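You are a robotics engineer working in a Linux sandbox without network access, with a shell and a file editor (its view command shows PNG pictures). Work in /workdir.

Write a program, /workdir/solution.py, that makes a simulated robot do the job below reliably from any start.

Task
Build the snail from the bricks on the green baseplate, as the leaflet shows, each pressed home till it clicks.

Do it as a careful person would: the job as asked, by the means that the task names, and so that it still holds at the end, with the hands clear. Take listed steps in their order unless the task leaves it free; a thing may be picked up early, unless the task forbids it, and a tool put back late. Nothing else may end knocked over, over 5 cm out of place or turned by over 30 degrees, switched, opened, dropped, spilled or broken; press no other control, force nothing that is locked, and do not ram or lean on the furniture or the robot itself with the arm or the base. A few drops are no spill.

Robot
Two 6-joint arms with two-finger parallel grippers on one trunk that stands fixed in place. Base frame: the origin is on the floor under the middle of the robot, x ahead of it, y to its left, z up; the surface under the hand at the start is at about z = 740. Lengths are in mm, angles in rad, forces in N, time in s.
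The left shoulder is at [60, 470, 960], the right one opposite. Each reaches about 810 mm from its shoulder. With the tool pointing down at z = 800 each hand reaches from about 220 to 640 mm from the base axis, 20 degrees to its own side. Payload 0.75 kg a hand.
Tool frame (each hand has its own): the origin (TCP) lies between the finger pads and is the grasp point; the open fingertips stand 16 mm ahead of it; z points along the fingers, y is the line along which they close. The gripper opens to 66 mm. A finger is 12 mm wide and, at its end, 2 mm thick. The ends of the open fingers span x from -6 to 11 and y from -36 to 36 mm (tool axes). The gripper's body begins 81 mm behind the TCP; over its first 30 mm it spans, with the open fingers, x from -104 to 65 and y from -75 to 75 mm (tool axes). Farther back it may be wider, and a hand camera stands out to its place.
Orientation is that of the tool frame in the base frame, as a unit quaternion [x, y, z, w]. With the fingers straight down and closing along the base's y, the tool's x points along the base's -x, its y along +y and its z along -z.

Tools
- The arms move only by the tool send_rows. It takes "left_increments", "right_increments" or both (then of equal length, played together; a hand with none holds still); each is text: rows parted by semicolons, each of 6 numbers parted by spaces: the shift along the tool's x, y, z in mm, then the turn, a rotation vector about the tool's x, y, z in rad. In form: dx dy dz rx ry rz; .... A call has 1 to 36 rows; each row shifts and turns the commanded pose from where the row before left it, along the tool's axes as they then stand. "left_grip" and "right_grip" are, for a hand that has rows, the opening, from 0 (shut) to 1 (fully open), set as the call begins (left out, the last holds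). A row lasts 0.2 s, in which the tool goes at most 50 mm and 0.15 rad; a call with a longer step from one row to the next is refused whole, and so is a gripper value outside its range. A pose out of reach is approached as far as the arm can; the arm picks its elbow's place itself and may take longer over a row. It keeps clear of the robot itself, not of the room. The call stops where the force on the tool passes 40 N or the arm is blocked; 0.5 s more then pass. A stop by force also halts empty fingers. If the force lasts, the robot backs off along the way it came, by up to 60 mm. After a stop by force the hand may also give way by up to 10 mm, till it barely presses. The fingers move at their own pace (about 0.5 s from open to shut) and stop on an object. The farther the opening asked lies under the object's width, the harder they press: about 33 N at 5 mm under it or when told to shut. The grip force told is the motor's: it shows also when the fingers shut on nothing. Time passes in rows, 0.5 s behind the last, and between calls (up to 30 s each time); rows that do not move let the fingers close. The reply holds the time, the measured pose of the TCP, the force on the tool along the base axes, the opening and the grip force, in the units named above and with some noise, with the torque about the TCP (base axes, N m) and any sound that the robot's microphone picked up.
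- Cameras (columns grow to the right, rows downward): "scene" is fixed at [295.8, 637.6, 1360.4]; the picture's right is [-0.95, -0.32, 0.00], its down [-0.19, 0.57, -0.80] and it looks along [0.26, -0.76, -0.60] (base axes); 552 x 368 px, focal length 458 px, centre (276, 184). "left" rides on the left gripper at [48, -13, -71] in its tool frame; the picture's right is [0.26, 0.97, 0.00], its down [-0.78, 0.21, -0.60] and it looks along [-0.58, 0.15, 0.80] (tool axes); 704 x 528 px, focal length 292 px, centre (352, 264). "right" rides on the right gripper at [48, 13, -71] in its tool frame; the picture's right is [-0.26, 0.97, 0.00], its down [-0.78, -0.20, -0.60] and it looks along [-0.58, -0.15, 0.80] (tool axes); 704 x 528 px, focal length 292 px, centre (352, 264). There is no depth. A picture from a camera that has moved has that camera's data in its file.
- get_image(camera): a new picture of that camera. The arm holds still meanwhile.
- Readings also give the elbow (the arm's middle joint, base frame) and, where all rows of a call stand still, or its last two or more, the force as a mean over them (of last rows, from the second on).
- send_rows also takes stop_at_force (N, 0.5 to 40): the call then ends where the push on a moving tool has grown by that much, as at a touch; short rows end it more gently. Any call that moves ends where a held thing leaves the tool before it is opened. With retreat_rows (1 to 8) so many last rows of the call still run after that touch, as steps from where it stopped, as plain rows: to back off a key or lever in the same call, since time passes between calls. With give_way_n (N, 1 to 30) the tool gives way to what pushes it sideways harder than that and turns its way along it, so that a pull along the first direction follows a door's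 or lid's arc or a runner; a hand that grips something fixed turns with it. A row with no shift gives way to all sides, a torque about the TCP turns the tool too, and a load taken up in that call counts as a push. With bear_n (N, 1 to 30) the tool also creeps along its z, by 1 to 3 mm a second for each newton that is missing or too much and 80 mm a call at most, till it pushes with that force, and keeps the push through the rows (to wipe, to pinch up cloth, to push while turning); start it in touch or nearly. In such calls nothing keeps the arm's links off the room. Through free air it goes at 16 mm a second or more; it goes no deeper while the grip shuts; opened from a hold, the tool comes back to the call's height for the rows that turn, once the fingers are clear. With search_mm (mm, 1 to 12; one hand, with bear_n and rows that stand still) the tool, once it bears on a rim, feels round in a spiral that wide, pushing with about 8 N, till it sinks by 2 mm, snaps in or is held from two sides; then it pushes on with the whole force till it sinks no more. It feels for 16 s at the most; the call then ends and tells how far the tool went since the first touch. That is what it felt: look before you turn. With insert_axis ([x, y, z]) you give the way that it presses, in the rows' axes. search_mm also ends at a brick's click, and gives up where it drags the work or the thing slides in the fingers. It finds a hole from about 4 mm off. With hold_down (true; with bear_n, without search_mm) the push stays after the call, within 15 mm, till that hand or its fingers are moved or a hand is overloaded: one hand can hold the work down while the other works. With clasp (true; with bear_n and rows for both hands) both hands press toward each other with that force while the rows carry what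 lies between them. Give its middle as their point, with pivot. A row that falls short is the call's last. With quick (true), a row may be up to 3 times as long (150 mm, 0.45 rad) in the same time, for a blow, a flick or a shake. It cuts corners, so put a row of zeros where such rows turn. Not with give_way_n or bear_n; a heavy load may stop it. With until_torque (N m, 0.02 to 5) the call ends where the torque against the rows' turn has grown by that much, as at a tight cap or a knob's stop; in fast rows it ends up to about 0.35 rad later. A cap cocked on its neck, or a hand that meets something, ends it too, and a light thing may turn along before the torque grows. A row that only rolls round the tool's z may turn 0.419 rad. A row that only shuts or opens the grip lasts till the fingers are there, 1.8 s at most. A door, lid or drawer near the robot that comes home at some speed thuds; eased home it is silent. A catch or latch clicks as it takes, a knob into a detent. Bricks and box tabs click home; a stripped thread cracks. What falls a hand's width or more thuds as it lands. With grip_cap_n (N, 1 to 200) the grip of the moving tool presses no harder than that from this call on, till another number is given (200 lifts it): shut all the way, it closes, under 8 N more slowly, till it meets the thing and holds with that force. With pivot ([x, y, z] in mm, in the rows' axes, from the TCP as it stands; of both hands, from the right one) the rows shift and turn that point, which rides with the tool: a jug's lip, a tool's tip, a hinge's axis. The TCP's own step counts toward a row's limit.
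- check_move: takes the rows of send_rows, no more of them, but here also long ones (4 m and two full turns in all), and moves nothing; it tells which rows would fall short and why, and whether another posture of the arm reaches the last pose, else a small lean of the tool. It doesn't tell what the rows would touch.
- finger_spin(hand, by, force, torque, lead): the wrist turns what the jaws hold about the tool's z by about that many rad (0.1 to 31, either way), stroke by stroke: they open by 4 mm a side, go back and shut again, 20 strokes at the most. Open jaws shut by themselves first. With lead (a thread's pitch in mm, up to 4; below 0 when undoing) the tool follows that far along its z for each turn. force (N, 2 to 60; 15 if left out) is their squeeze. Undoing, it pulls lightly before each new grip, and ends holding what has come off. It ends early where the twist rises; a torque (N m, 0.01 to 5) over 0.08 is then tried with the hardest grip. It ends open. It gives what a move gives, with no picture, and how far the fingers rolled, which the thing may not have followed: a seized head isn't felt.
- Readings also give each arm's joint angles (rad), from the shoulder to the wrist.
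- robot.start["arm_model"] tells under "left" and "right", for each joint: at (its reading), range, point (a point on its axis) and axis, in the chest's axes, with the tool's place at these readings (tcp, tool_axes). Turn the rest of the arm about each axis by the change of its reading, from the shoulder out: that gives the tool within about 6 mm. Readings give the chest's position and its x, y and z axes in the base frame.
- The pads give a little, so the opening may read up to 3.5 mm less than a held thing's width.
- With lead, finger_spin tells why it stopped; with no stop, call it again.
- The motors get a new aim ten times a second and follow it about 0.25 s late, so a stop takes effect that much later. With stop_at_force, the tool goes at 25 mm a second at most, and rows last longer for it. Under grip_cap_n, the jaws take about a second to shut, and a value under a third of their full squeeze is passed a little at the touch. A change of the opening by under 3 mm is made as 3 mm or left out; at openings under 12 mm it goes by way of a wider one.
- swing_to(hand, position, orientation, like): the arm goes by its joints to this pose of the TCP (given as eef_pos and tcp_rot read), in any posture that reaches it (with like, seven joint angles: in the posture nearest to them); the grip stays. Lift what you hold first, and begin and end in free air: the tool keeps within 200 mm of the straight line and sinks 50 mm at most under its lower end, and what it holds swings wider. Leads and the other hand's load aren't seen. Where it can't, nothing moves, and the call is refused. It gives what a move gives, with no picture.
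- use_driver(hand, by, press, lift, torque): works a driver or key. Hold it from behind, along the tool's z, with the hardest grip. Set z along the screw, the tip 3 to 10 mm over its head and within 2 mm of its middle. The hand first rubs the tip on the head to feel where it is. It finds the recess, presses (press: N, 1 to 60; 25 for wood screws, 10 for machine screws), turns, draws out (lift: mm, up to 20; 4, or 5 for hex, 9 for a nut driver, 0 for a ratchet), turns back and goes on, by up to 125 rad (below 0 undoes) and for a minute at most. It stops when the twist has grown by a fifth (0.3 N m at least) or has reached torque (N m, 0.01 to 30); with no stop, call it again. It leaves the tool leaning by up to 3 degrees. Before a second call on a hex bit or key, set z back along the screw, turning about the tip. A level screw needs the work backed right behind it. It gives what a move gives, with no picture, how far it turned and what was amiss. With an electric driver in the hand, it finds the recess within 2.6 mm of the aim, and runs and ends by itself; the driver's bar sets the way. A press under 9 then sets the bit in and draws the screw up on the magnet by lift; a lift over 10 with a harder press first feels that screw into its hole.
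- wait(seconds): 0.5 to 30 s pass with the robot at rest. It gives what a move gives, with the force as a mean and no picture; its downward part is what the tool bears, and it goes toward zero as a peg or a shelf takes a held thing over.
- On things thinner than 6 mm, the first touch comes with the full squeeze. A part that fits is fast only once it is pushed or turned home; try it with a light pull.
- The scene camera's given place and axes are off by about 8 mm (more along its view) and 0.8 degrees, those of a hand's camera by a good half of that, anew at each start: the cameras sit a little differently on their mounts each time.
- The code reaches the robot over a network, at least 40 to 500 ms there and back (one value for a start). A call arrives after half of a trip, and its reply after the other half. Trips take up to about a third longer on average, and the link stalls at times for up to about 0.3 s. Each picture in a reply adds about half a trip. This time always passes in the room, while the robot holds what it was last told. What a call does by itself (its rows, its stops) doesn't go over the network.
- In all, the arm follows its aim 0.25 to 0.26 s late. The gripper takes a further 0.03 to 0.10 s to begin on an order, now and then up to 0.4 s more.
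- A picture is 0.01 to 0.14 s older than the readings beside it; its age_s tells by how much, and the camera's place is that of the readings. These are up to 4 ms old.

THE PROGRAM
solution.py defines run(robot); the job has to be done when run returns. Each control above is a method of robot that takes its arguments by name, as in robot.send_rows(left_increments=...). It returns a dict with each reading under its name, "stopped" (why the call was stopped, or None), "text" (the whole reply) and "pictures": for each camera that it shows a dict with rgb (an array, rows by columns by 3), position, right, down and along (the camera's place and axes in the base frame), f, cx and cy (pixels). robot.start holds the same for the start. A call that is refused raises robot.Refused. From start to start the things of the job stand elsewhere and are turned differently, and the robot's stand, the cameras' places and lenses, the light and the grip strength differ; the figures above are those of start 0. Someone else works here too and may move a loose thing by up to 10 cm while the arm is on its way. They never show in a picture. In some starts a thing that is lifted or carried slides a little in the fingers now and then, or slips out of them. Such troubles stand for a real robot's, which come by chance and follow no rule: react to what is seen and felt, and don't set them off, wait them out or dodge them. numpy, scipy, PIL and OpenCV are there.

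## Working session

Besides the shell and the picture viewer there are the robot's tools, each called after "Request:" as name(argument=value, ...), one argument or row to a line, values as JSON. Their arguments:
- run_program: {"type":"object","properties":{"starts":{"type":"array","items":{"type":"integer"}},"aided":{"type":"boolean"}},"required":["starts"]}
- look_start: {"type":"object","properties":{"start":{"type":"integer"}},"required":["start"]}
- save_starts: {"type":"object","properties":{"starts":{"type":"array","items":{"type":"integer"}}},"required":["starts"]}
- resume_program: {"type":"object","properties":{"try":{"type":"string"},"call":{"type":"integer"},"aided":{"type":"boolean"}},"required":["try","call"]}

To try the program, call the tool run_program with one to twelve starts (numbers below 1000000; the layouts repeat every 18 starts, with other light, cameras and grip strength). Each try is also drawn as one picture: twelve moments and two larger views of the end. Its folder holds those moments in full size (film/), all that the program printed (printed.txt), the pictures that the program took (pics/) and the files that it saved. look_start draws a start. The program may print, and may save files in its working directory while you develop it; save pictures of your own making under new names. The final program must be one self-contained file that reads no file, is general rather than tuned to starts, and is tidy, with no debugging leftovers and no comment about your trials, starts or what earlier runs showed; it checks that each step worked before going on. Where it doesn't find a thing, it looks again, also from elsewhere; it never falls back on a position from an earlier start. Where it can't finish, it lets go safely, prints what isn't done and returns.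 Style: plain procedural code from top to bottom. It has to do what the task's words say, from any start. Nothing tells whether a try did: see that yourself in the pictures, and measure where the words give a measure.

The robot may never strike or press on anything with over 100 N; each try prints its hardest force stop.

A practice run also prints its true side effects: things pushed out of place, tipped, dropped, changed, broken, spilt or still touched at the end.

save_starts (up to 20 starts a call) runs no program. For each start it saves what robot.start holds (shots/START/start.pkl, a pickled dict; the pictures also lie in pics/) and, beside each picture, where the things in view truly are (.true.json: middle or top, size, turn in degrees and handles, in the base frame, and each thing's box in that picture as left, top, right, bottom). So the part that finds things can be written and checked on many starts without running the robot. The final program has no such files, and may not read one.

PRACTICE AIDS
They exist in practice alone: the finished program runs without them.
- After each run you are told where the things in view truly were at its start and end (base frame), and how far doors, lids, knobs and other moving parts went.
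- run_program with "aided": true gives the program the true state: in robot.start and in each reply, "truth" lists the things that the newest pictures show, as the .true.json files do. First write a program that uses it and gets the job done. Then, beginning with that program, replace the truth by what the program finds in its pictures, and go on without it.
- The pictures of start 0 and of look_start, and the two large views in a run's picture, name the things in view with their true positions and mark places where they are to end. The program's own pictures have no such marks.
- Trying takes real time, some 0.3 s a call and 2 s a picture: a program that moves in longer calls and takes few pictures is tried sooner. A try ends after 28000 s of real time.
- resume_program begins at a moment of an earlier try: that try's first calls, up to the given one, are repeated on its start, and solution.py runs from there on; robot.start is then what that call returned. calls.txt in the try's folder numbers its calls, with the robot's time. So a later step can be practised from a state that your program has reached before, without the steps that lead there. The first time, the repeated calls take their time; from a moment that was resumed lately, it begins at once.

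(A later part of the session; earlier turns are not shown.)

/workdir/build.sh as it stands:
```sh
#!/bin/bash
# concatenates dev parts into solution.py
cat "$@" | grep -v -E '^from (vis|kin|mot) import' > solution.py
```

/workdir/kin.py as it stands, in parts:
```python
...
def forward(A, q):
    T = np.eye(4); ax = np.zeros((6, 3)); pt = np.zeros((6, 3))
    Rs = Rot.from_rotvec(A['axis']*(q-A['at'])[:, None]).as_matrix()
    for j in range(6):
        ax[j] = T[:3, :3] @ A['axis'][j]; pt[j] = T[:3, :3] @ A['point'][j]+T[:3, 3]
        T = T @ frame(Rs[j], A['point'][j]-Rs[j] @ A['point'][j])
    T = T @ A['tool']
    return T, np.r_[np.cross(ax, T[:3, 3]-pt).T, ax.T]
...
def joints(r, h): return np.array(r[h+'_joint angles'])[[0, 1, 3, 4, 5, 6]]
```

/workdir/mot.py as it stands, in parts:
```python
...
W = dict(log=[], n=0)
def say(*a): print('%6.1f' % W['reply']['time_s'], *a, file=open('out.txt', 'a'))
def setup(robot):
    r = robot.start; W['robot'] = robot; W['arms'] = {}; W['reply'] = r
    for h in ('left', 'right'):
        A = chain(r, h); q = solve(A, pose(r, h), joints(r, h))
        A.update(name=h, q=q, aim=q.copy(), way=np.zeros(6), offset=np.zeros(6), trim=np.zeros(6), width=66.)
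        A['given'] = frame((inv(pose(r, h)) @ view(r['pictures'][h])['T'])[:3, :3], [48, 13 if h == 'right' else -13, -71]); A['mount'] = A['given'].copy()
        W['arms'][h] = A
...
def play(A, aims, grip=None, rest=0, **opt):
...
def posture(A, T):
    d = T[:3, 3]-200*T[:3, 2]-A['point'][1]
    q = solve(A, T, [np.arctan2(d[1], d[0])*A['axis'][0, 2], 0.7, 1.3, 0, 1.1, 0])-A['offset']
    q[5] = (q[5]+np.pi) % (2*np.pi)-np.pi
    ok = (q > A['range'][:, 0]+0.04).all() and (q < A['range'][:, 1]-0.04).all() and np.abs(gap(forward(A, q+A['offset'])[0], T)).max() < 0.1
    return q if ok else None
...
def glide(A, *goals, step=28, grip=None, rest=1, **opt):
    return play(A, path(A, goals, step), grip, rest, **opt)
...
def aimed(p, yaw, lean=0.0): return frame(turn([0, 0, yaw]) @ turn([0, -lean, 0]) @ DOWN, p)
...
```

```bash
cd /workdir && cat $(ls -d runs/* | tail -1)/out.txt | cut -c7-700 | sed 's/  */ /g'
```

```text
 fast first [-0.5 0.2] -0.5 u [ 4.1 9.1 10.6 -6.4 -7. 4.2] n 14 dz 2.6 -> 4.7 e [ 0.7 -0.7] [0.6 0.1]
 fast first [-0.7 0.4] -0.4 u [ -0.9 4. 19.8 -7.7 -17.3 7.1] n 14 dz 2.0 -> 2.8 e [ 1.3 -0.4] [-0.5 0.3]
 fast first [-0.6 -0.1] -0.1 u [ -3.5 4.2 18.4 -3.5 -15.6 4.3] n 0 dz -3.1 -> 4.4 e [ 0.1 -0.1] [-0. 0.6]
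 fast first [-0.2 0.7] 0.8 u [ 3.3 3. 17.3 -1.1 -15. 7. ] n 14 dz 2.6 -> 2.6 e [ 0.9 -0.2] [ 0.6 -0.2]
 slow first [-0.1 -0.9] 1.4 u [ 1.8 3.7 13.9 -5.6 -10.8 3. ] n 13 dz 2.2 -> 2.5 e [0.1 0.1] [0.1 0.2]
 slow first [ 0.2 -0.8] -0.5 u [-3.1 10.2 8.5 -0.3 -8.2 6.6] n 5 dz 1.0 -> 4.6 e [ 0.1 -0. ] [0.1 0.3]
 slow first [-0.5 -2. ] 1.3 u [ -1.1 1. 19.2 -3.3 -15.2 -2.2] n 13 dz 3.3 -> 3.2 e [ 0.2 -0. ] [-0.1 0.1]
 slow first [-0.5 1. ] 0.3 u [ -0.5 3.9 17.4 -5.6 -14.6 3.8] n 10 dz 1.6 -> 2.1 e [0.2 0. ] [-0.4 -0.1]
 fast2 first [-1.1 -1.8] -3.9 u [ -1.1 -20.2 14.1 -2.4 -12.7 3.1] n 14 dz -5.6 -> -5.7 e [ 0.2 -0.3] [ 0.2 -0.2]
 fast2 first [0.9 0.5] 1.3 u [ -0.9 5.7 10.6 0.5 -11.7 7. ] n 11 dz 2.5 -> 2.5 e [ 0.2 -0.1] [-0. 0.1]
 fast2 first [ 0.4 -0.7] 1.4 u [-2.9 6.5 8.6 -0. -6.6 -0.5] n 3 dz 0.2 -> 1.4 e [-0.2 -0.2] [-0.1 0.8]
 fast2 first [ 0.2 -0.7] 1.1 u [ -3.8 3.9 14.6 2.6 -13.7 1.9] n 2 dz 0.1 -> 0.5 e [-0. -0.1] [ 0.1 -0. ]
 fast first [ 0.8 -1.1] 1.1 u [ -5.5 5.9 11. 5.4 -12. -13.6] n 2 dz -0.8 -> 2.4 e [ 0.1 -0.2] [-0.8 0.9]
 fast first [0.7 1.1] 1.7 u [-3.7 6.3 8. 3.9 -8.1 -0.8] n 5 dz 1.4 -> 1.8 e [0.2 0. ] [-0.4 0.4]
 fast first [-1.4 0.3] -5.1 u [ 3.4 -23.4 23.7 -3.8 -21.3 -3.2] n 2 dz -7.9 -> -5.4 e [ 0. -0.1] [-0.1 -0.5]
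 fast first [-0.5 0.9] 1.4 u [-2. 3.8 13.7 5.9 -8.7 -1.7] n 6 dz 2.2 -> 2.4 e [0. 0.2] [0.2 0.2]
 slow first [ 1.1 -0.7] 1.6 u [-3.5 8.7 4. 1.5 -5.5 -2. ] n 14 dz 2.5 -> 4.4 e [ 0.8 -0.1] [ 0.3 -0.5]
 slow first [-0.4 -1.6] -0.1 u [ 0.9 -29.3 17.4 1.6 -14.8 0.6] n 7 dz -2.7 -> -0.7 e [ 0.1 -0.2] [ 0.9 -0.6]
 slow first [ 0.2 -0.1] -0.1 u [ -4.5 4.9 16.9 7.5 -17.2 -4.6] n 1 dz -1.3 -> 1.9 e [0.2 0. ] [ 0. -0.6]
 slow first [0.7 1.2] 0.1 u [ -2.1 8.1 10.3 7.7 -11.7 -12.1] n 11 dz 3.0 -> 3.3 e [-0.1 0.1] [0.7 0.1]
 fast2 first [-0.1 -0.5] -1.5 u [ -3.2 -22.1 8.8 2.1 -7.5 -1.8] n 9 dz -2.5 -> -2.6 e [0. 0.] [ 1.8 -0.2]
 fast2 first [0.5 0.7] 0.8 u [ 2.9 6.6 10.7 -0.3 -10.6 3.9] n 14 dz 4.0 -> 3.9 e [ 0.5 -0.1] [ 0.1 -0.1]
 fast2 first [2.4 0.2] 2.5 u [-1.7 11.2 -3.7 1.3 -2.3 4.2] n 2 dz 1.8 -> 2.1 e [0.2 0.1] [-0. 0.]
 fast2 first [ 0.3 -0.4] 0.8 u [ 3. -22.9 2.4 -5.9 -0.3 -0.2] n 14 dz -3.9 -> -4.3 e [-0.5 -0.3] [0.8 1.3]
 fast first [-0.5 -1.1] -1.3 u [ -2.9 17. -12.9 -11.5 5.8 -0.1] n 14 dz -2.8 -> 3.7 e [-0.1 -0.4] [-0. -0.]
 fast first [ 0.8 -0.4] -1.4 u [ -0.9 14.1 6.5 -12.1 -9.3 9.4] n 14 dz -0.4 -> 2.3 e [-0.4 0.1] [0.5 0.6]
 fast first [ 0.5 -1.5] -0.2 u [ 1.3 11.1 -7.7 -9.7 -5.6 4. ] n 10 dz -2.7 -> 0.2 e [-0.1 0. ] [-0.2 -0. ]
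 fast first [ 0.9 -2. ] -0.1 u [ 1.1 11.8 4.8 -12.2 -5.3 2.6] n 7 dz -0.3 -> 1.6 e [-0.2 0.1] [ 0.4 -1.1]
 slow first [ 0.6 -0.4] -1.3 u [ 0.1 13. 7.9 -14.6 -10.2 12. ] n 4 dz -0.7 -> 2.3 e [-0. -0.1] [0. 0.2]
 slow first [ 0.8 -1. ] -0.2 u [ -2.4 11.6 5.5 -12.2 -5.8 0.8] n 8 dz -0.5 -> 1.7 e [-0.1 0. ] [0. 0.2]
 slow first [ 0.8 -1.4] -0.2 u [-4.7 14.2 1.1 -8.6 0.9 -2.4] n 12 dz -0.0 -> 2.4 e [-0. -0.2] [-0.5 -0.5]
 slow first [-0.1 -2. ] -2.1 u [-1.6 15.1 7.8 -5.4 -8.1 1.3] n 2 dz -2.9 -> 4.2 e [0.2 0.1] [-0.7 -0.1]
 fast2 first [-0.2 -1.2] -0.2 u [ -3.4 10.3 7.6 -10.4 -4.2 5.8] n 11 dz -0.5 -> 2.3 e [0.1 0.1] [-0.4 0.3]
 fast2 first [-0.3 -0.7] 0.1 u [ 3.6 8.6 9.3 -9.7 -6. 12. ] n 11 dz -0.5 -> 0.2 e [0.2 0.1] [1. 0.3]
 fast2 first [ 1. -1.8] -0.4 u [ 1. 10.7 7.9 -10.7 -11.2 7.2] n 2 dz -2.9 -> 2.6 e [ 0.2 -0.1] [-0.4 -0. ]
 fast2 first [-0.2 -0.7] -1.8 u [ -1. 14.4 -6.4 -13.5 -6.9 1.7] n 8 dz -3.0 -> 3.2 e [-0.1 0. ] [-0.2 0.1]
```

```bash
cd /workdir && cat > e6.py <<'E'
import pickle
def run(robot):
    np.set_printoptions(precision=1, suppress=True, linewidth=250)
    setup(robot); A = W['arms']['right']; log = []
    T = aimed([470, -150, 830], np.pi/2)
    glide(A, T); q1 = posture(A, T)
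    az = np.arctan2(320, 410); rad = np.array([np.cos(az), np.sin(az), 0]); tan = np.array([-np.sin(az), np.cos(az), 0]); B = np.array([rad, tan, [0, 0, 1]])
    E = np.eye(6)/1000
    def step(d, **opt):
        play(A, [A['aim']+d], **opt)
        return B @ (np.array(W['reply']['right_eef_pos'])-T[:3, 3])
    for opt in (dict(give_way_n=30), dict(stop_at_force=30), dict(quick=True)):
      for name, d, n in (('pitch+', E[4], 20), ('roll+', E[3], 18), ('w+', E[0]/2, 16)):
        P = np.array([step(d, **opt) for k in range(n)])
        say(name, opt); say(P[:, 0]); say(P[:, 1]); say(P[:, 2])
E
./build.sh vis.py kin.py mot.py e6.py
```

```text
(no output)
```

Request:
run_program(
  starts=[2],
  aided=true,
)

```text
start 2: the program ran to its end; ended at 138 s after 163 calls; force stops 0; side effects: none; picture: runs/018_start2/film.png
truly, at the start (base frame, mm): green base plate middle [515.0, -185.0, 745.0], turned 83.0 degrees; yellow two-by-two sloped brick middle [652.0, -256.0, 752.0], turned -5.0 degrees; yellow two-by-four brick middle [452.0, 80.0, 752.0], turned -146.0 degrees; yellow two-by-four brick middle [505.0, -399.0, 752.0], turned 173.0 degrees; red two-by-three brick middle [393.0, 160.0, 752.0], turned 134.0 degrees; red two-by-three brick middle [630.0, -75.0, 752.0], turned -106.0 degrees; yellow two-by-two brick middle [480.0, -45.0, 752.0], turned -117.0 degrees; red two-by-two brick middle [593.0, 132.0, 752.0], turned -103.0 degrees; white two-by-two brick middle [635.0, -337.0, 752.0], turned 104.0 degrees; blue two-by-two brick middle [555.0, -39.0, 752.0], turned -155.0 degrees; yellow two-by-three brick middle [400.0, -26.0, 752.0], turned 84.0 degrees; red two-by-two sloped brick middle [389.0, -127.0, 752.0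], turned -13.0 degrees; blue two-by-two brick middle [566.0, 20.0, 752.0], turned 113.0 degrees; blue two-by-two sloped brick middle [563.0, -452.0, 752.0], turned -3.0 degrees; blue two-by-two building plate middle [423.0, -489.0, 745.0], turned 0.0 degrees; yellow two-by-two building plate middle [388.0, -289.0, 745.0], turned -146.0 degrees
truly, at the end (base frame, mm): green base plate middle [515.0, -185.0, 745.0], turned 83.0 degrees; yellow two-by-two sloped brick middle [652.0, -256.0, 752.0], turned -5.0 degrees; yellow two-by-four brick middle [452.0, 80.0, 752.0], turned -146.0 degrees; yellow two-by-four brick middle [505.0, -399.0, 752.0], turned 173.0 degrees; red two-by-three brick middle [393.0, 160.0, 752.0], turned 134.0 degrees; red two-by-three brick middle [630.0, -75.0, 752.0], turned -106.0 degrees; yellow two-by-two brick middle [480.0, -45.0, 752.0], turned -117.0 degrees; red two-by-two brick middle [593.0, 132.0, 752.0], turned -103.0 degrees; white two-by-two brick middle [635.0, -337.0, 752.0], turned 104.0 degrees; blue two-by-two brick middle [555.0, -39.0, 752.0], turned -155.0 degrees; yellow two-by-three brick middle [400.0, -26.0, 752.0], turned 84.0 degrees; red two-by-two sloped brick middle [389.0, -127.0, 752.0], turned -13.0 degrees; blue two-by-two brick middle [566.0, 20.0, 752.0], turned 113.0 degrees; blue two-by-two sloped brick middle [563.0, -452.0, 752.0], turned -3.0 degrees; blue two-by-two building plate middle [423.0, -489.0, 745.0], turned 0.0 degrees; yellow two-by-two building plate middle [388.0, -289.0, 745.0], turned -146.0 degrees
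```

```bash
cd /workdir && cat $(ls -d runs/* | tail -1)/out.txt | cut -c7-200 | sed 's/  */ /g' | uniq | head -50
```

```text
 pitch+ {'give_way_n': 30}
 [ 1.7 1.7 1.7 1.7 1.8 1.8 1.6 0.2 0.3 0.3 0.4 0.4 0.4 0.2 0.1 -0.1 -0.2 -1.8 -1.8 -1.6]
 [ 0.3 0.3 0.3 0.3 0.1 0.1 0.1 0.1 0. 0. -0. -0. -0. -0. -0.1 -0.3 -0.3 -0. -0. 0. ]
 [ 0.1 0.1 0. -0.1 -0.1 -0.2 -0.3 -0.5 -0.5 -0.5 -0.5 -0.5 -0.6 -0.7 -0.9 -1. -1.2 -1.3 -1.3 -1.3]
 roll+ {'give_way_n': 30}
 [-1.8 -1.8 -1.8 -1.8 -2. -2. -1.9 -1.9 -1.9 -1.9 -1.4 -1.6 -1.7 -1.9 -2. -2.2 -2.3 -2.4]
 [-0. -0. -0. -0. 0.5 0.8 0.8 0.8 0.8 0.8 2.2 2.2 2.2 2.1 2.1 2.9 2.8 2.8]
 [-1.3 -1.4 -1.5 -1.5 -1.5 -1.6 -1.6 -1.6 -1.6 -1.6 -1.7 -1.9 -2.2 -2.2 -2.4 -2.6 -2.6 -2.6]
 w+ {'give_way_n': 30}
 [-2.3 -2.3 -2.3 -2.3 -2.2 -2.3 -2.3 -2.4 -2.6 -2.7 -2.7 -2.8 -2.6 -2.8 -2.9 -2.9]
 [2.7 2.8 2.8 2.8 2.9 2.9 2.9 3. 3.7 3.7 3.8 4.7 5.1 5.2 5.3 5.3]
 [-2.5 -2.5 -2.5 -2.5 -2.5 -2.6 -2.6 -2.6 -2.7 -2.8 -2.9 -3.1 -3.8 -4. -4.1 -4.2]
 pitch+ {'stop_at_force': 30}
 [-3.2 -3.2 -3.4 -4.9 -4.9 -4.9 -4.9 -5. -5.1 -5.6 -5.6 -5.6 -5.6 -5.6 -5.7 -7.3 -7.3 -7.4 -7.5 -7.5]
 [5.7 5.8 5.8 6.5 6.6 6.6 6.6 6.7 6.6 7.3 7.4 7.5 7.9 7.8 7.9 8.6 8.6 8.7 8.6 8.6]
 [-4.4 -4.5 -4.6 -4.3 -4.3 -4.3 -4.3 -4.7 -5. -5. -5. -4.9 -4.9 -5. -5.1 -4.4 -4.3 -4.4 -4.4 -4.5]
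 roll+ {'stop_at_force': 30}
 [-7.6 -7.6 -7.6 -7.4 -7.5 -7.8 -7.7 -7.7 -7.7 -7.8 -7.9 -7.9 -7.9 -8. -8. -7.9 -8. -8. ]
 [ 8.6 8.6 8.6 8.6 8.5 9.7 9.6 9.6 9.6 9.5 9.6 9.6 9.6 9.6 9.6 10.7 10.8 10.8]
 [-4.5 -4.6 -4.6 -4.7 -4.8 -5.1 -5.1 -5.1 -5.1 -5.1 -5.1 -5.1 -5.2 -5.2 -5.2 -5.3 -5.3 -5.3]
 w+ {'stop_at_force': 30}
 [-8. -8. -8.1 -8.1 -8.2 -8.1 -8.2 -8.2 -8.3 -8.3 -8.3 -8.3 -8.5 -8.4 -8.5 -8.6]
 [10.8 10.8 10.8 10.8 10.8 11.2 11.4 11.4 11.5 11.5 11.9 12.1 12.6 13.6 13.7 13.7]
 [-5.3 -5.3 -5.3 -5.3 -5.3 -5.3 -5.2 -5.2 -5.2 -5.2 -5.2 -5.2 -5.2 -5.5 -5.5 -5.6]
 pitch+ {'quick': True}
 [ -8.7 -8.7 -8.7 -8.9 -9. -11. -10.9 -10.9 -10.9 -10.8 -10.8 -10.9 -11. -11.1 -12.1 -12.1 -12. -12.1 -12.2 -12.3]
 [13.7 13.7 14.1 14.4 14.5 15. 15.1 15.1 15.1 15.2 15.2 15.3 15.2 15.2 15.3 15.3 15.3 15.4 15.4 15.4]
 [-5.7 -5.7 -5.7 -5.6 -5.7 -5.5 -5.4 -5.5 -5.5 -5.4 -5.4 -5.4 -5.5 -5.5 -5.6 -5.6 -5.5 -5.6 -5.6 -5.7]
 roll+ {'quick': True}
 [-12.4 -12.9 -13. -13. -13.1 -13.1 -13.2 -13.2 -13.2 -13.1 -13.2 -13. -13.1 -13.2 -13.3 -13.3 -13.4 -13.5]
 [15.4 16.3 16.2 16.3 16.2 16.2 16.3 16.3 16.3 16.3 16.4 17.6 17.6 17.7 17.6 17.5 17.6 17.5]
 [-5.8 -5.5 -5.5 -5.5 -5.5 -5.5 -5.5 -5.5 -5.4 -5.3 -5.3 -5.4 -5.5 -5.5 -5.5 -5.5 -5.5 -5.5]
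 w+ {'quick': True}
 [-13.6 -13.6 -13.5 -13.4 -13.4 -13.4 -13.5 -13.6 -13.7 -13.8 -13.9 -13.8 -13.9 -14. -13.6 -14.1]
 [17.6 17.6 17.6 17.6 17.7 18.4 18.4 18.5 18.9 19.7 19.7 19.8 19.9 20.2 20.1 21. ]
 [-5.4 -5.3 -5.3 -5.2 -5.1 -5.1 -5.1 -5.2 -5.2 -5.4 -5.4 -5.4 -5.4 -5.4 -5.1 -5. ]
```

```bash
cd /workdir && cat > e6.py <<'E'
import pickle
def run(robot):
    np.set_printoptions(precision=1, suppress=True, linewidth=250)
    setup(robot); A = W['arms']['right']; log = []
    T = aimed([470, -150, 830], np.pi/2)
    glide(A, T); q1 = posture(A, T)
    az = np.arctan2(320, 410); rad = np.array([np.cos(az), np.sin(az), 0]); tan = np.array([-np.sin(az), np.cos(az), 0]); B = np.array([rad, tan, [0, 0, 1]])
    E = np.eye(6)/1000; us = []
    def step(d):
        A['aim'] = A['aim']+d; C = forward(A, A['aim'])[0]
        r = robot.swing_to(hand='right', position=C[:3, 3].tolist(), orientation=Rot.from_matrix(C[:3, :3]).as_quat().tolist()); W['reply'] = r
        us.append((A['aim']-joints(r, 'right'))*1000)
        return B @ (np.array(W['reply']['right_eef_pos'])-T[:3, 3])
    for name, d, n in (('still', 0*E[4], 6), ('pitch+', E[4], 24), ('pitch-', -E[4], 24), ('roll+', E[3], 18), ('elbow+', E[2], 20), ('w+', E[0]/2, 16)):
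        P = np.array([step(d) for k in range(n)])
        say(name, us[-1]); say(P[:, 0]); say(P[:, 1]); say(P[:, 2])
    say(W['reply']['text'][-300:])
E
./build.sh vis.py kin.py mot.py e6.py
```

```text
(no output)
```

Request:
run_program(
  starts=[2],
  aided=true,
)

```text
start 2: the program ran to its end; ended at 93 s after 109 calls; force stops 0; side effects: none; picture: runs/019_start2/film.png
truly, at the start (base frame, mm): green base plate middle [515.0, -185.0, 745.0], turned 83.0 degrees; yellow two-by-two sloped brick middle [652.0, -256.0, 752.0], turned -5.0 degrees; yellow two-by-four brick middle [452.0, 80.0, 752.0], turned -146.0 degrees; yellow two-by-four brick middle [505.0, -399.0, 752.0], turned 173.0 degrees; red two-by-three brick middle [393.0, 160.0, 752.0], turned 134.0 degrees; red two-by-three brick middle [630.0, -75.0, 752.0], turned -106.0 degrees; yellow two-by-two brick middle [480.0, -45.0, 752.0], turned -117.0 degrees; red two-by-two brick middle [593.0, 132.0, 752.0], turned -103.0 degrees; white two-by-two brick middle [635.0, -337.0, 752.0], turned 104.0 degrees; blue two-by-two brick middle [555.0, -39.0, 752.0], turned -155.0 degrees; yellow two-by-three brick middle [400.0, -26.0, 752.0], turned 84.0 degrees; red two-by-two sloped brick middle [389.0, -127.0, 752.0], turned -13.0 degrees; blue two-by-two brick middle [566.0, 20.0, 752.0], turned 113.0 degrees; blue two-by-two sloped brick middle [563.0, -452.0, 752.0], turned -3.0 degrees; blue two-by-two building plate middle [423.0, -489.0, 745.0], turned 0.0 degrees; yellow two-by-two building plate middle [388.0, -289.0, 745.0], turned -146.0 degrees
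truly, at the end (base frame, mm): green base plate middle [515.0, -185.0, 745.0], turned 83.0 degrees; yellow two-by-two sloped brick middle [652.0, -256.0, 752.0], turned -5.0 degrees; yellow two-by-four brick middle [452.0, 80.0, 752.0], turned -146.0 degrees; yellow two-by-four brick middle [505.0, -399.0, 752.0], turned 173.0 degrees; red two-by-three brick middle [393.0, 160.0, 752.0], turned 134.0 degrees; red two-by-three brick middle [630.0, -75.0, 752.0], turned -106.0 degrees; yellow two-by-two brick middle [480.0, -45.0, 752.0], turned -117.0 degrees; red two-by-two brick middle [593.0, 132.0, 752.0], turned -103.0 degrees; white two-by-two brick middle [635.0, -337.0, 752.0], turned 104.0 degrees; blue two-by-two brick middle [555.0, -39.0, 752.0], turned -155.0 degrees; yellow two-by-three brick middle [400.0, -26.0, 752.0], turned 84.0 degrees; red two-by-two sloped brick middle [389.0, -127.0, 752.0], turned -13.0 degrees; blue two-by-two brick middle [566.0, 20.0, 752.0], turned 113.0 degrees; blue two-by-two sloped brick middle [563.0, -452.0, 752.0], turned -3.0 degrees; blue two-by-two building plate middle [423.0, -489.0, 745.0], turned 0.0 degrees; yellow two-by-two building plate middle [388.0, -289.0, 745.0], turned -146.0 degrees
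```

```bash
cd /workdir && cat $(ls -d runs/* | tail -1)/out.txt | cut -c1-200 | sed 's/  */ /g' | uniq | head -50
```

```text
 8.8 still [-1. -9. 0.3 0.3 -4.1 -4.3]
 8.8 [ 0.8 0.6 0.2 0.1 0. -0.2]
 8.8 [0.4 0.3 0.1 0. 0. 0.1]
 8.8 [-6.5 -6.9 -7.2 -7.4 -7.7 -7.9]
 28.9 pitch+ [ 0. -12. -6.7 0.3 0.9 -2.3]
 28.9 [-0.2 -0.4 -1. -1.1 -1.3 -1.5 -1.6 -2.7 -2.7 -2.6 -2.7 -2.7 -2.9 -2.9 -4.1 -4.5 -4.6 -4.6 -4.6 -4.6 -4.7 -4.9 -6.3 -6.3]
 28.9 [ 0. 0. -0.1 -0.1 -0.2 -0.5 -0.5 -0.3 -0.3 -0.4 -0.3 -0.4 -0.4 -0.3 -1.1 -0.9 -1. -1. -1. -1. -1. -1. -0.8 -0.8]
 28.9 [ -8.1 -8.3 -9.3 -9.5 -9.7 -10.1 -10.3 -10.4 -10.4 -10.5 -10.6 -10.7 -10.8 -10.9 -11. -11. -11. -11.1 -11.1 -11.2 -11.3 -11.4 -11.5 -11.4]
 48.9 pitch- [ 0. -16. -3.7 1.3 -6.1 -2.3]
 48.9 [-6.2 -6.4 -6.2 -6.2 -6.2 -6.1 -4.6 -4.6 -4.7 -4.9 -4.9 -4.8 -4.8 -4.6 -3.8 -3.8 -3.8 -3.8 -3.7 -3.5 -3.5 -2.8 -2.8 -2.8]
 48.9 [-0.8 -0.9 -0.8 -0.9 -1. -1. -1.1 -1.1 -1. -1. -1. -1.2 -1.1 -1.1 -1.2 -1.2 -1.2 -1.2 -1.3 -1.3 -1.4 -1.1 -1.1 -1.2]
 48.9 [-11.4 -11.4 -11.4 -11.4 -11.4 -11.4 -11.5 -11.6 -11.8 -11.9 -12. -12.2 -12.2 -12.1 -12.1 -12.1 -12.2 -12.3 -12.3 -12.3 -12.2 -12. -12.1 -12.2]
 63.7 roll+ [ 0. -17. -5.7 4.3 -0.1 1.7]
 63.7 [-2.7 -2.7 -2.6 -2.5 -2.5 -1.9 -1.9 -1.9 -1.9 -1.9 -1.9 -2.1 -2.5 -2.5 -2.2 -2.2 -2.2 -2.2]
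 63.7 [-1.2 -1.2 -1.2 -1.1 -1.1 -0. 0.1 0.1 0.1 0.1 0.1 0.1 0.3 0.3 1.9 1.9 1.9 1.9]
 63.7 [-12.2 -12.2 -12.2 -12.2 -12.3 -12.7 -12.8 -12.9 -12.9 -13. -13.1 -13.2 -13.1 -13.2 -13.2 -13.3 -13.3 -13.4]
 80.2 elbow+ [ 0. -17. -6.7 0.3 4.9 2.7]
 80.2 [-2.2 -2.2 -2.2 -2.7 -3.1 -3.2 -3.2 -3.4 -4.2 -4.5 -4.6 -4.9 -5.2 -5.4 -6.9 -7.2 -7.2 -7.4 -7.6 -8. ]
 80.2 [1.9 1.9 2. 2. 2.7 2.7 2.7 2.6 2.5 2.4 2.4 2.5 2.4 2.4 2.4 2.3 2.3 2.4 2.3 2.2]
 80.2 [-13.5 -13.6 -13.7 -14.7 -15.1 -15.2 -15.2 -15.3 -15.7 -16. -16.1 -16.4 -16.7 -16.8 -18.2 -18.2 -18.2 -18.3 -18.5 -19.2]
 93.4 w+ [ 1. -17. -6.7 2.3 2.9 -4.3]
 93.4 [-8.2 -8.3 -8.3 -8.3 -8.4 -8.5 -8.6 -8.7 -8.7 -8.7 -8.7 -8.7 -8.6 -8.6 -8.7 -8.6]
 93.4 [2.2 2.3 2.3 2.3 2.9 2.9 3. 3.9 4. 4. 4.1 4.8 4.8 4.9 5. 6.1]
 93.4 [-19.3 -19.3 -19.4 -19.4 -19.5 -19.6 -19.6 -19.6 -19.5 -19.5 -19.5 -19.6 -19.6 -19.6 -19.6 -19.6]
 93.4 , -1.4, -1.0]
right_torque: [0.09, -0.06, -0.01]
right_gripper_width: 66.0
right_grasp_force: 0.0
right_joint angles: [0.667, 0.75, 0.0, 1.264, 0.019, 1.166, -0.909]
right_elbow: [255.1, -315.9, 1138.9]
chest position: [0.0, 0.0, 960.0]
chest axes: [[1.0, 0.0, 0.0], [0.0, 1.0, 0.0], [0.0, 0.0, 1.0]]
```

```bash
cd /workdir
python - <<'E'
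import pickle,numpy as np
from kin import *
np.set_printoptions(precision=2, suppress=True, linewidth=250)
A,log=pickle.load(open('runs/016_start1/log.pkl','rb'))
X=[];Y=[]
for aim,q,F,M in log:
    T,J=forward(A,q); tau=-(J[:3].T@np.array(F)/1000+J[3:].T@np.array(M)); X.append(aim-q); Y.append(tau)
    print((aim-q)*1000,tau,F)
X=np.array(X);Y=np.array(Y)
for j in range(6): print(j,np.polyfit(X[:,j],Y[:,j],1))
print(J[:3].round())
E
```

```text
[-2.   13.97  9.34  0.28 -3.81 -4.26] [0.33 3.49 2.53 0.14 0.43 0.  ] [3.1, 1.3, 6.2]
[-1.83 26.08 15.04  0.29 -3.22 -4.11] [ 0.17  5.6   3.06  0.09  0.14 -0.01] [1.0, 0.3, 10.9]
[-1.39 38.96 18.92 -0.13  0.4  -3.5 ] [ 0.15  8.79  4.72  0.05  0.18 -0.01] [1.1, 0.4, 17.2]
[-1.43 46.28 24.06  1.31  0.5  -4.33] [-0.07 11.79  7.71  0.11  1.15 -0.03] [5.8, 4.2, 21.4]
[-1.22 58.48 28.72  1.34  1.7  -4.15] [-0.01 12.9   8.17  0.19  1.2  -0.04] [5.3, 3.7, 23.5]
[-3.88 10.89 16.11 -0.66 -7.35 -0.23] [-0.35  1.73 -0.36 -0.15 -0.99  0.02] [-4.9, -3.6, 4.7]
[ -4.4   23.6   24.71   1.6  -10.06   1.35] [0.07 7.54 4.11 0.1  0.25 0.  ] [1.3, 1.0, 13.2]
[-4.01 37.38 30.94  1.62 -9.59  1.71] [-0.52 10.77  6.37  0.07  0.72  0.02] [3.1, 4.0, 18.3]
[-3.39 53.58 29.93  1.51 -0.3   2.04] [-0.79 13.13  8.34 -0.07  1.44  0.03] [5.4, 6.7, 21.4]
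[-2.81 64.65 37.86  1.78 -2.79  2.55] [-0.04 14.45  8.88  0.2   1.39 -0.01] [5.7, 5.2, 23.8]
[-3.58 -8.19 12.34  0.37 -8.61 -1.91] [-0.11  0.96  1.66  0.02  0.96  0.02] [4.0, 3.8, 0.2]
[-2.85  4.96 16.33  0.74 -9.29  0.07] [-0.27  0.73  0.78 -0.11  0.33 -0.02] [1.1, 1.7, 0.8]
[-2.41 18.81 15.1   1.08 -5.65 -1.37] [-0.11  6.69  4.53  0.1   0.86  0.01] [4.2, 4.0, 10.8]
[-2.28 32.53 21.17  1.09 -5.38 -1.26] [-0.6  10.    6.95 -0.02  1.54 -0.03] [6.0, 6.9, 15.7]
[-2.7  48.3  23.41  3.22 -0.99  0.15] [-0.57 12.43  7.67  0.01  1.15  0.01] [4.3, 5.2, 20.8]
[-3.83 16.16  7.94  0.44 -4.51  2.96] [ 0.58  3.01  1.05  0.19 -0.46 -0.02] [-0.7, -2.0, 6.2]
[ -3.81  25.97  21.78   0.57 -11.88   1.89] [ 0.53  6.17  1.87  0.13 -1.12 -0.01] [-3.4, -4.3, 13.0]
[-3.79 42.01 22.27  2.59 -3.93  2.17] [-0.62  9.61  4.38 -0.03 -0.37 -0.02] [-2.3, -0.5, 18.0]
[-3.36 56.29 26.29  2.6  -1.91 -0.37] [-0.54 13.9   7.95  0.12  0.66  0.03] [3.4, 4.3, 24.1]
[-2.94 69.68 27.68  2.72  5.71  2.43] [-0.41 14.78  8.8   0.22  1.01 -0.01] [4.9, 5.4, 25.1]
0 [63.11  0.02]
1 [213.7    1.15]
2 [314.69  -1.81]
3 [22.44  0.04]
4 [82.42  0.86]
5 [ 2.3 -0. ]
[[-361. -136. -233. -130. -143.    0.]
 [ 408. -126. -216.  133. -139.    0.]
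 [   0. -545. -269.  -12.    8.   -0.]]
```

```bash
cd /workdir; ls; wc -l *.py
```

```text
build.sh
e2.py
e3.py
e4.py
e5.py
e6.py
e7.py
e8.py
kin.py
mont.py
mot.py
pics
runs
shots
solution.py
start0
t1.py
t2.py
t3.py
t4.py
t5.py
t6.py
t7.py
t8.py
t9.py
v
vis.py
x1.py
x2.py
x3.py
x4.py
   36 e2.py
   71 e3.py
   12 e4.py
   75 e5.py
   17 e6.py
   74 e7.py
   87 e8.py
   27 kin.py
   12 mont.py
  103 mot.py
  367 solution.py
   15 t1.py
   25 t2.py
   22 t3.py
   21 t4.py
   30 t5.py
   15 t6.py
   45 t7.py
   23 t8.py
   13 t9.py
  223 vis.py
    5 x1.py
   28 x2.py
   12 x3.py
   14 x4.py
 1372 total
```

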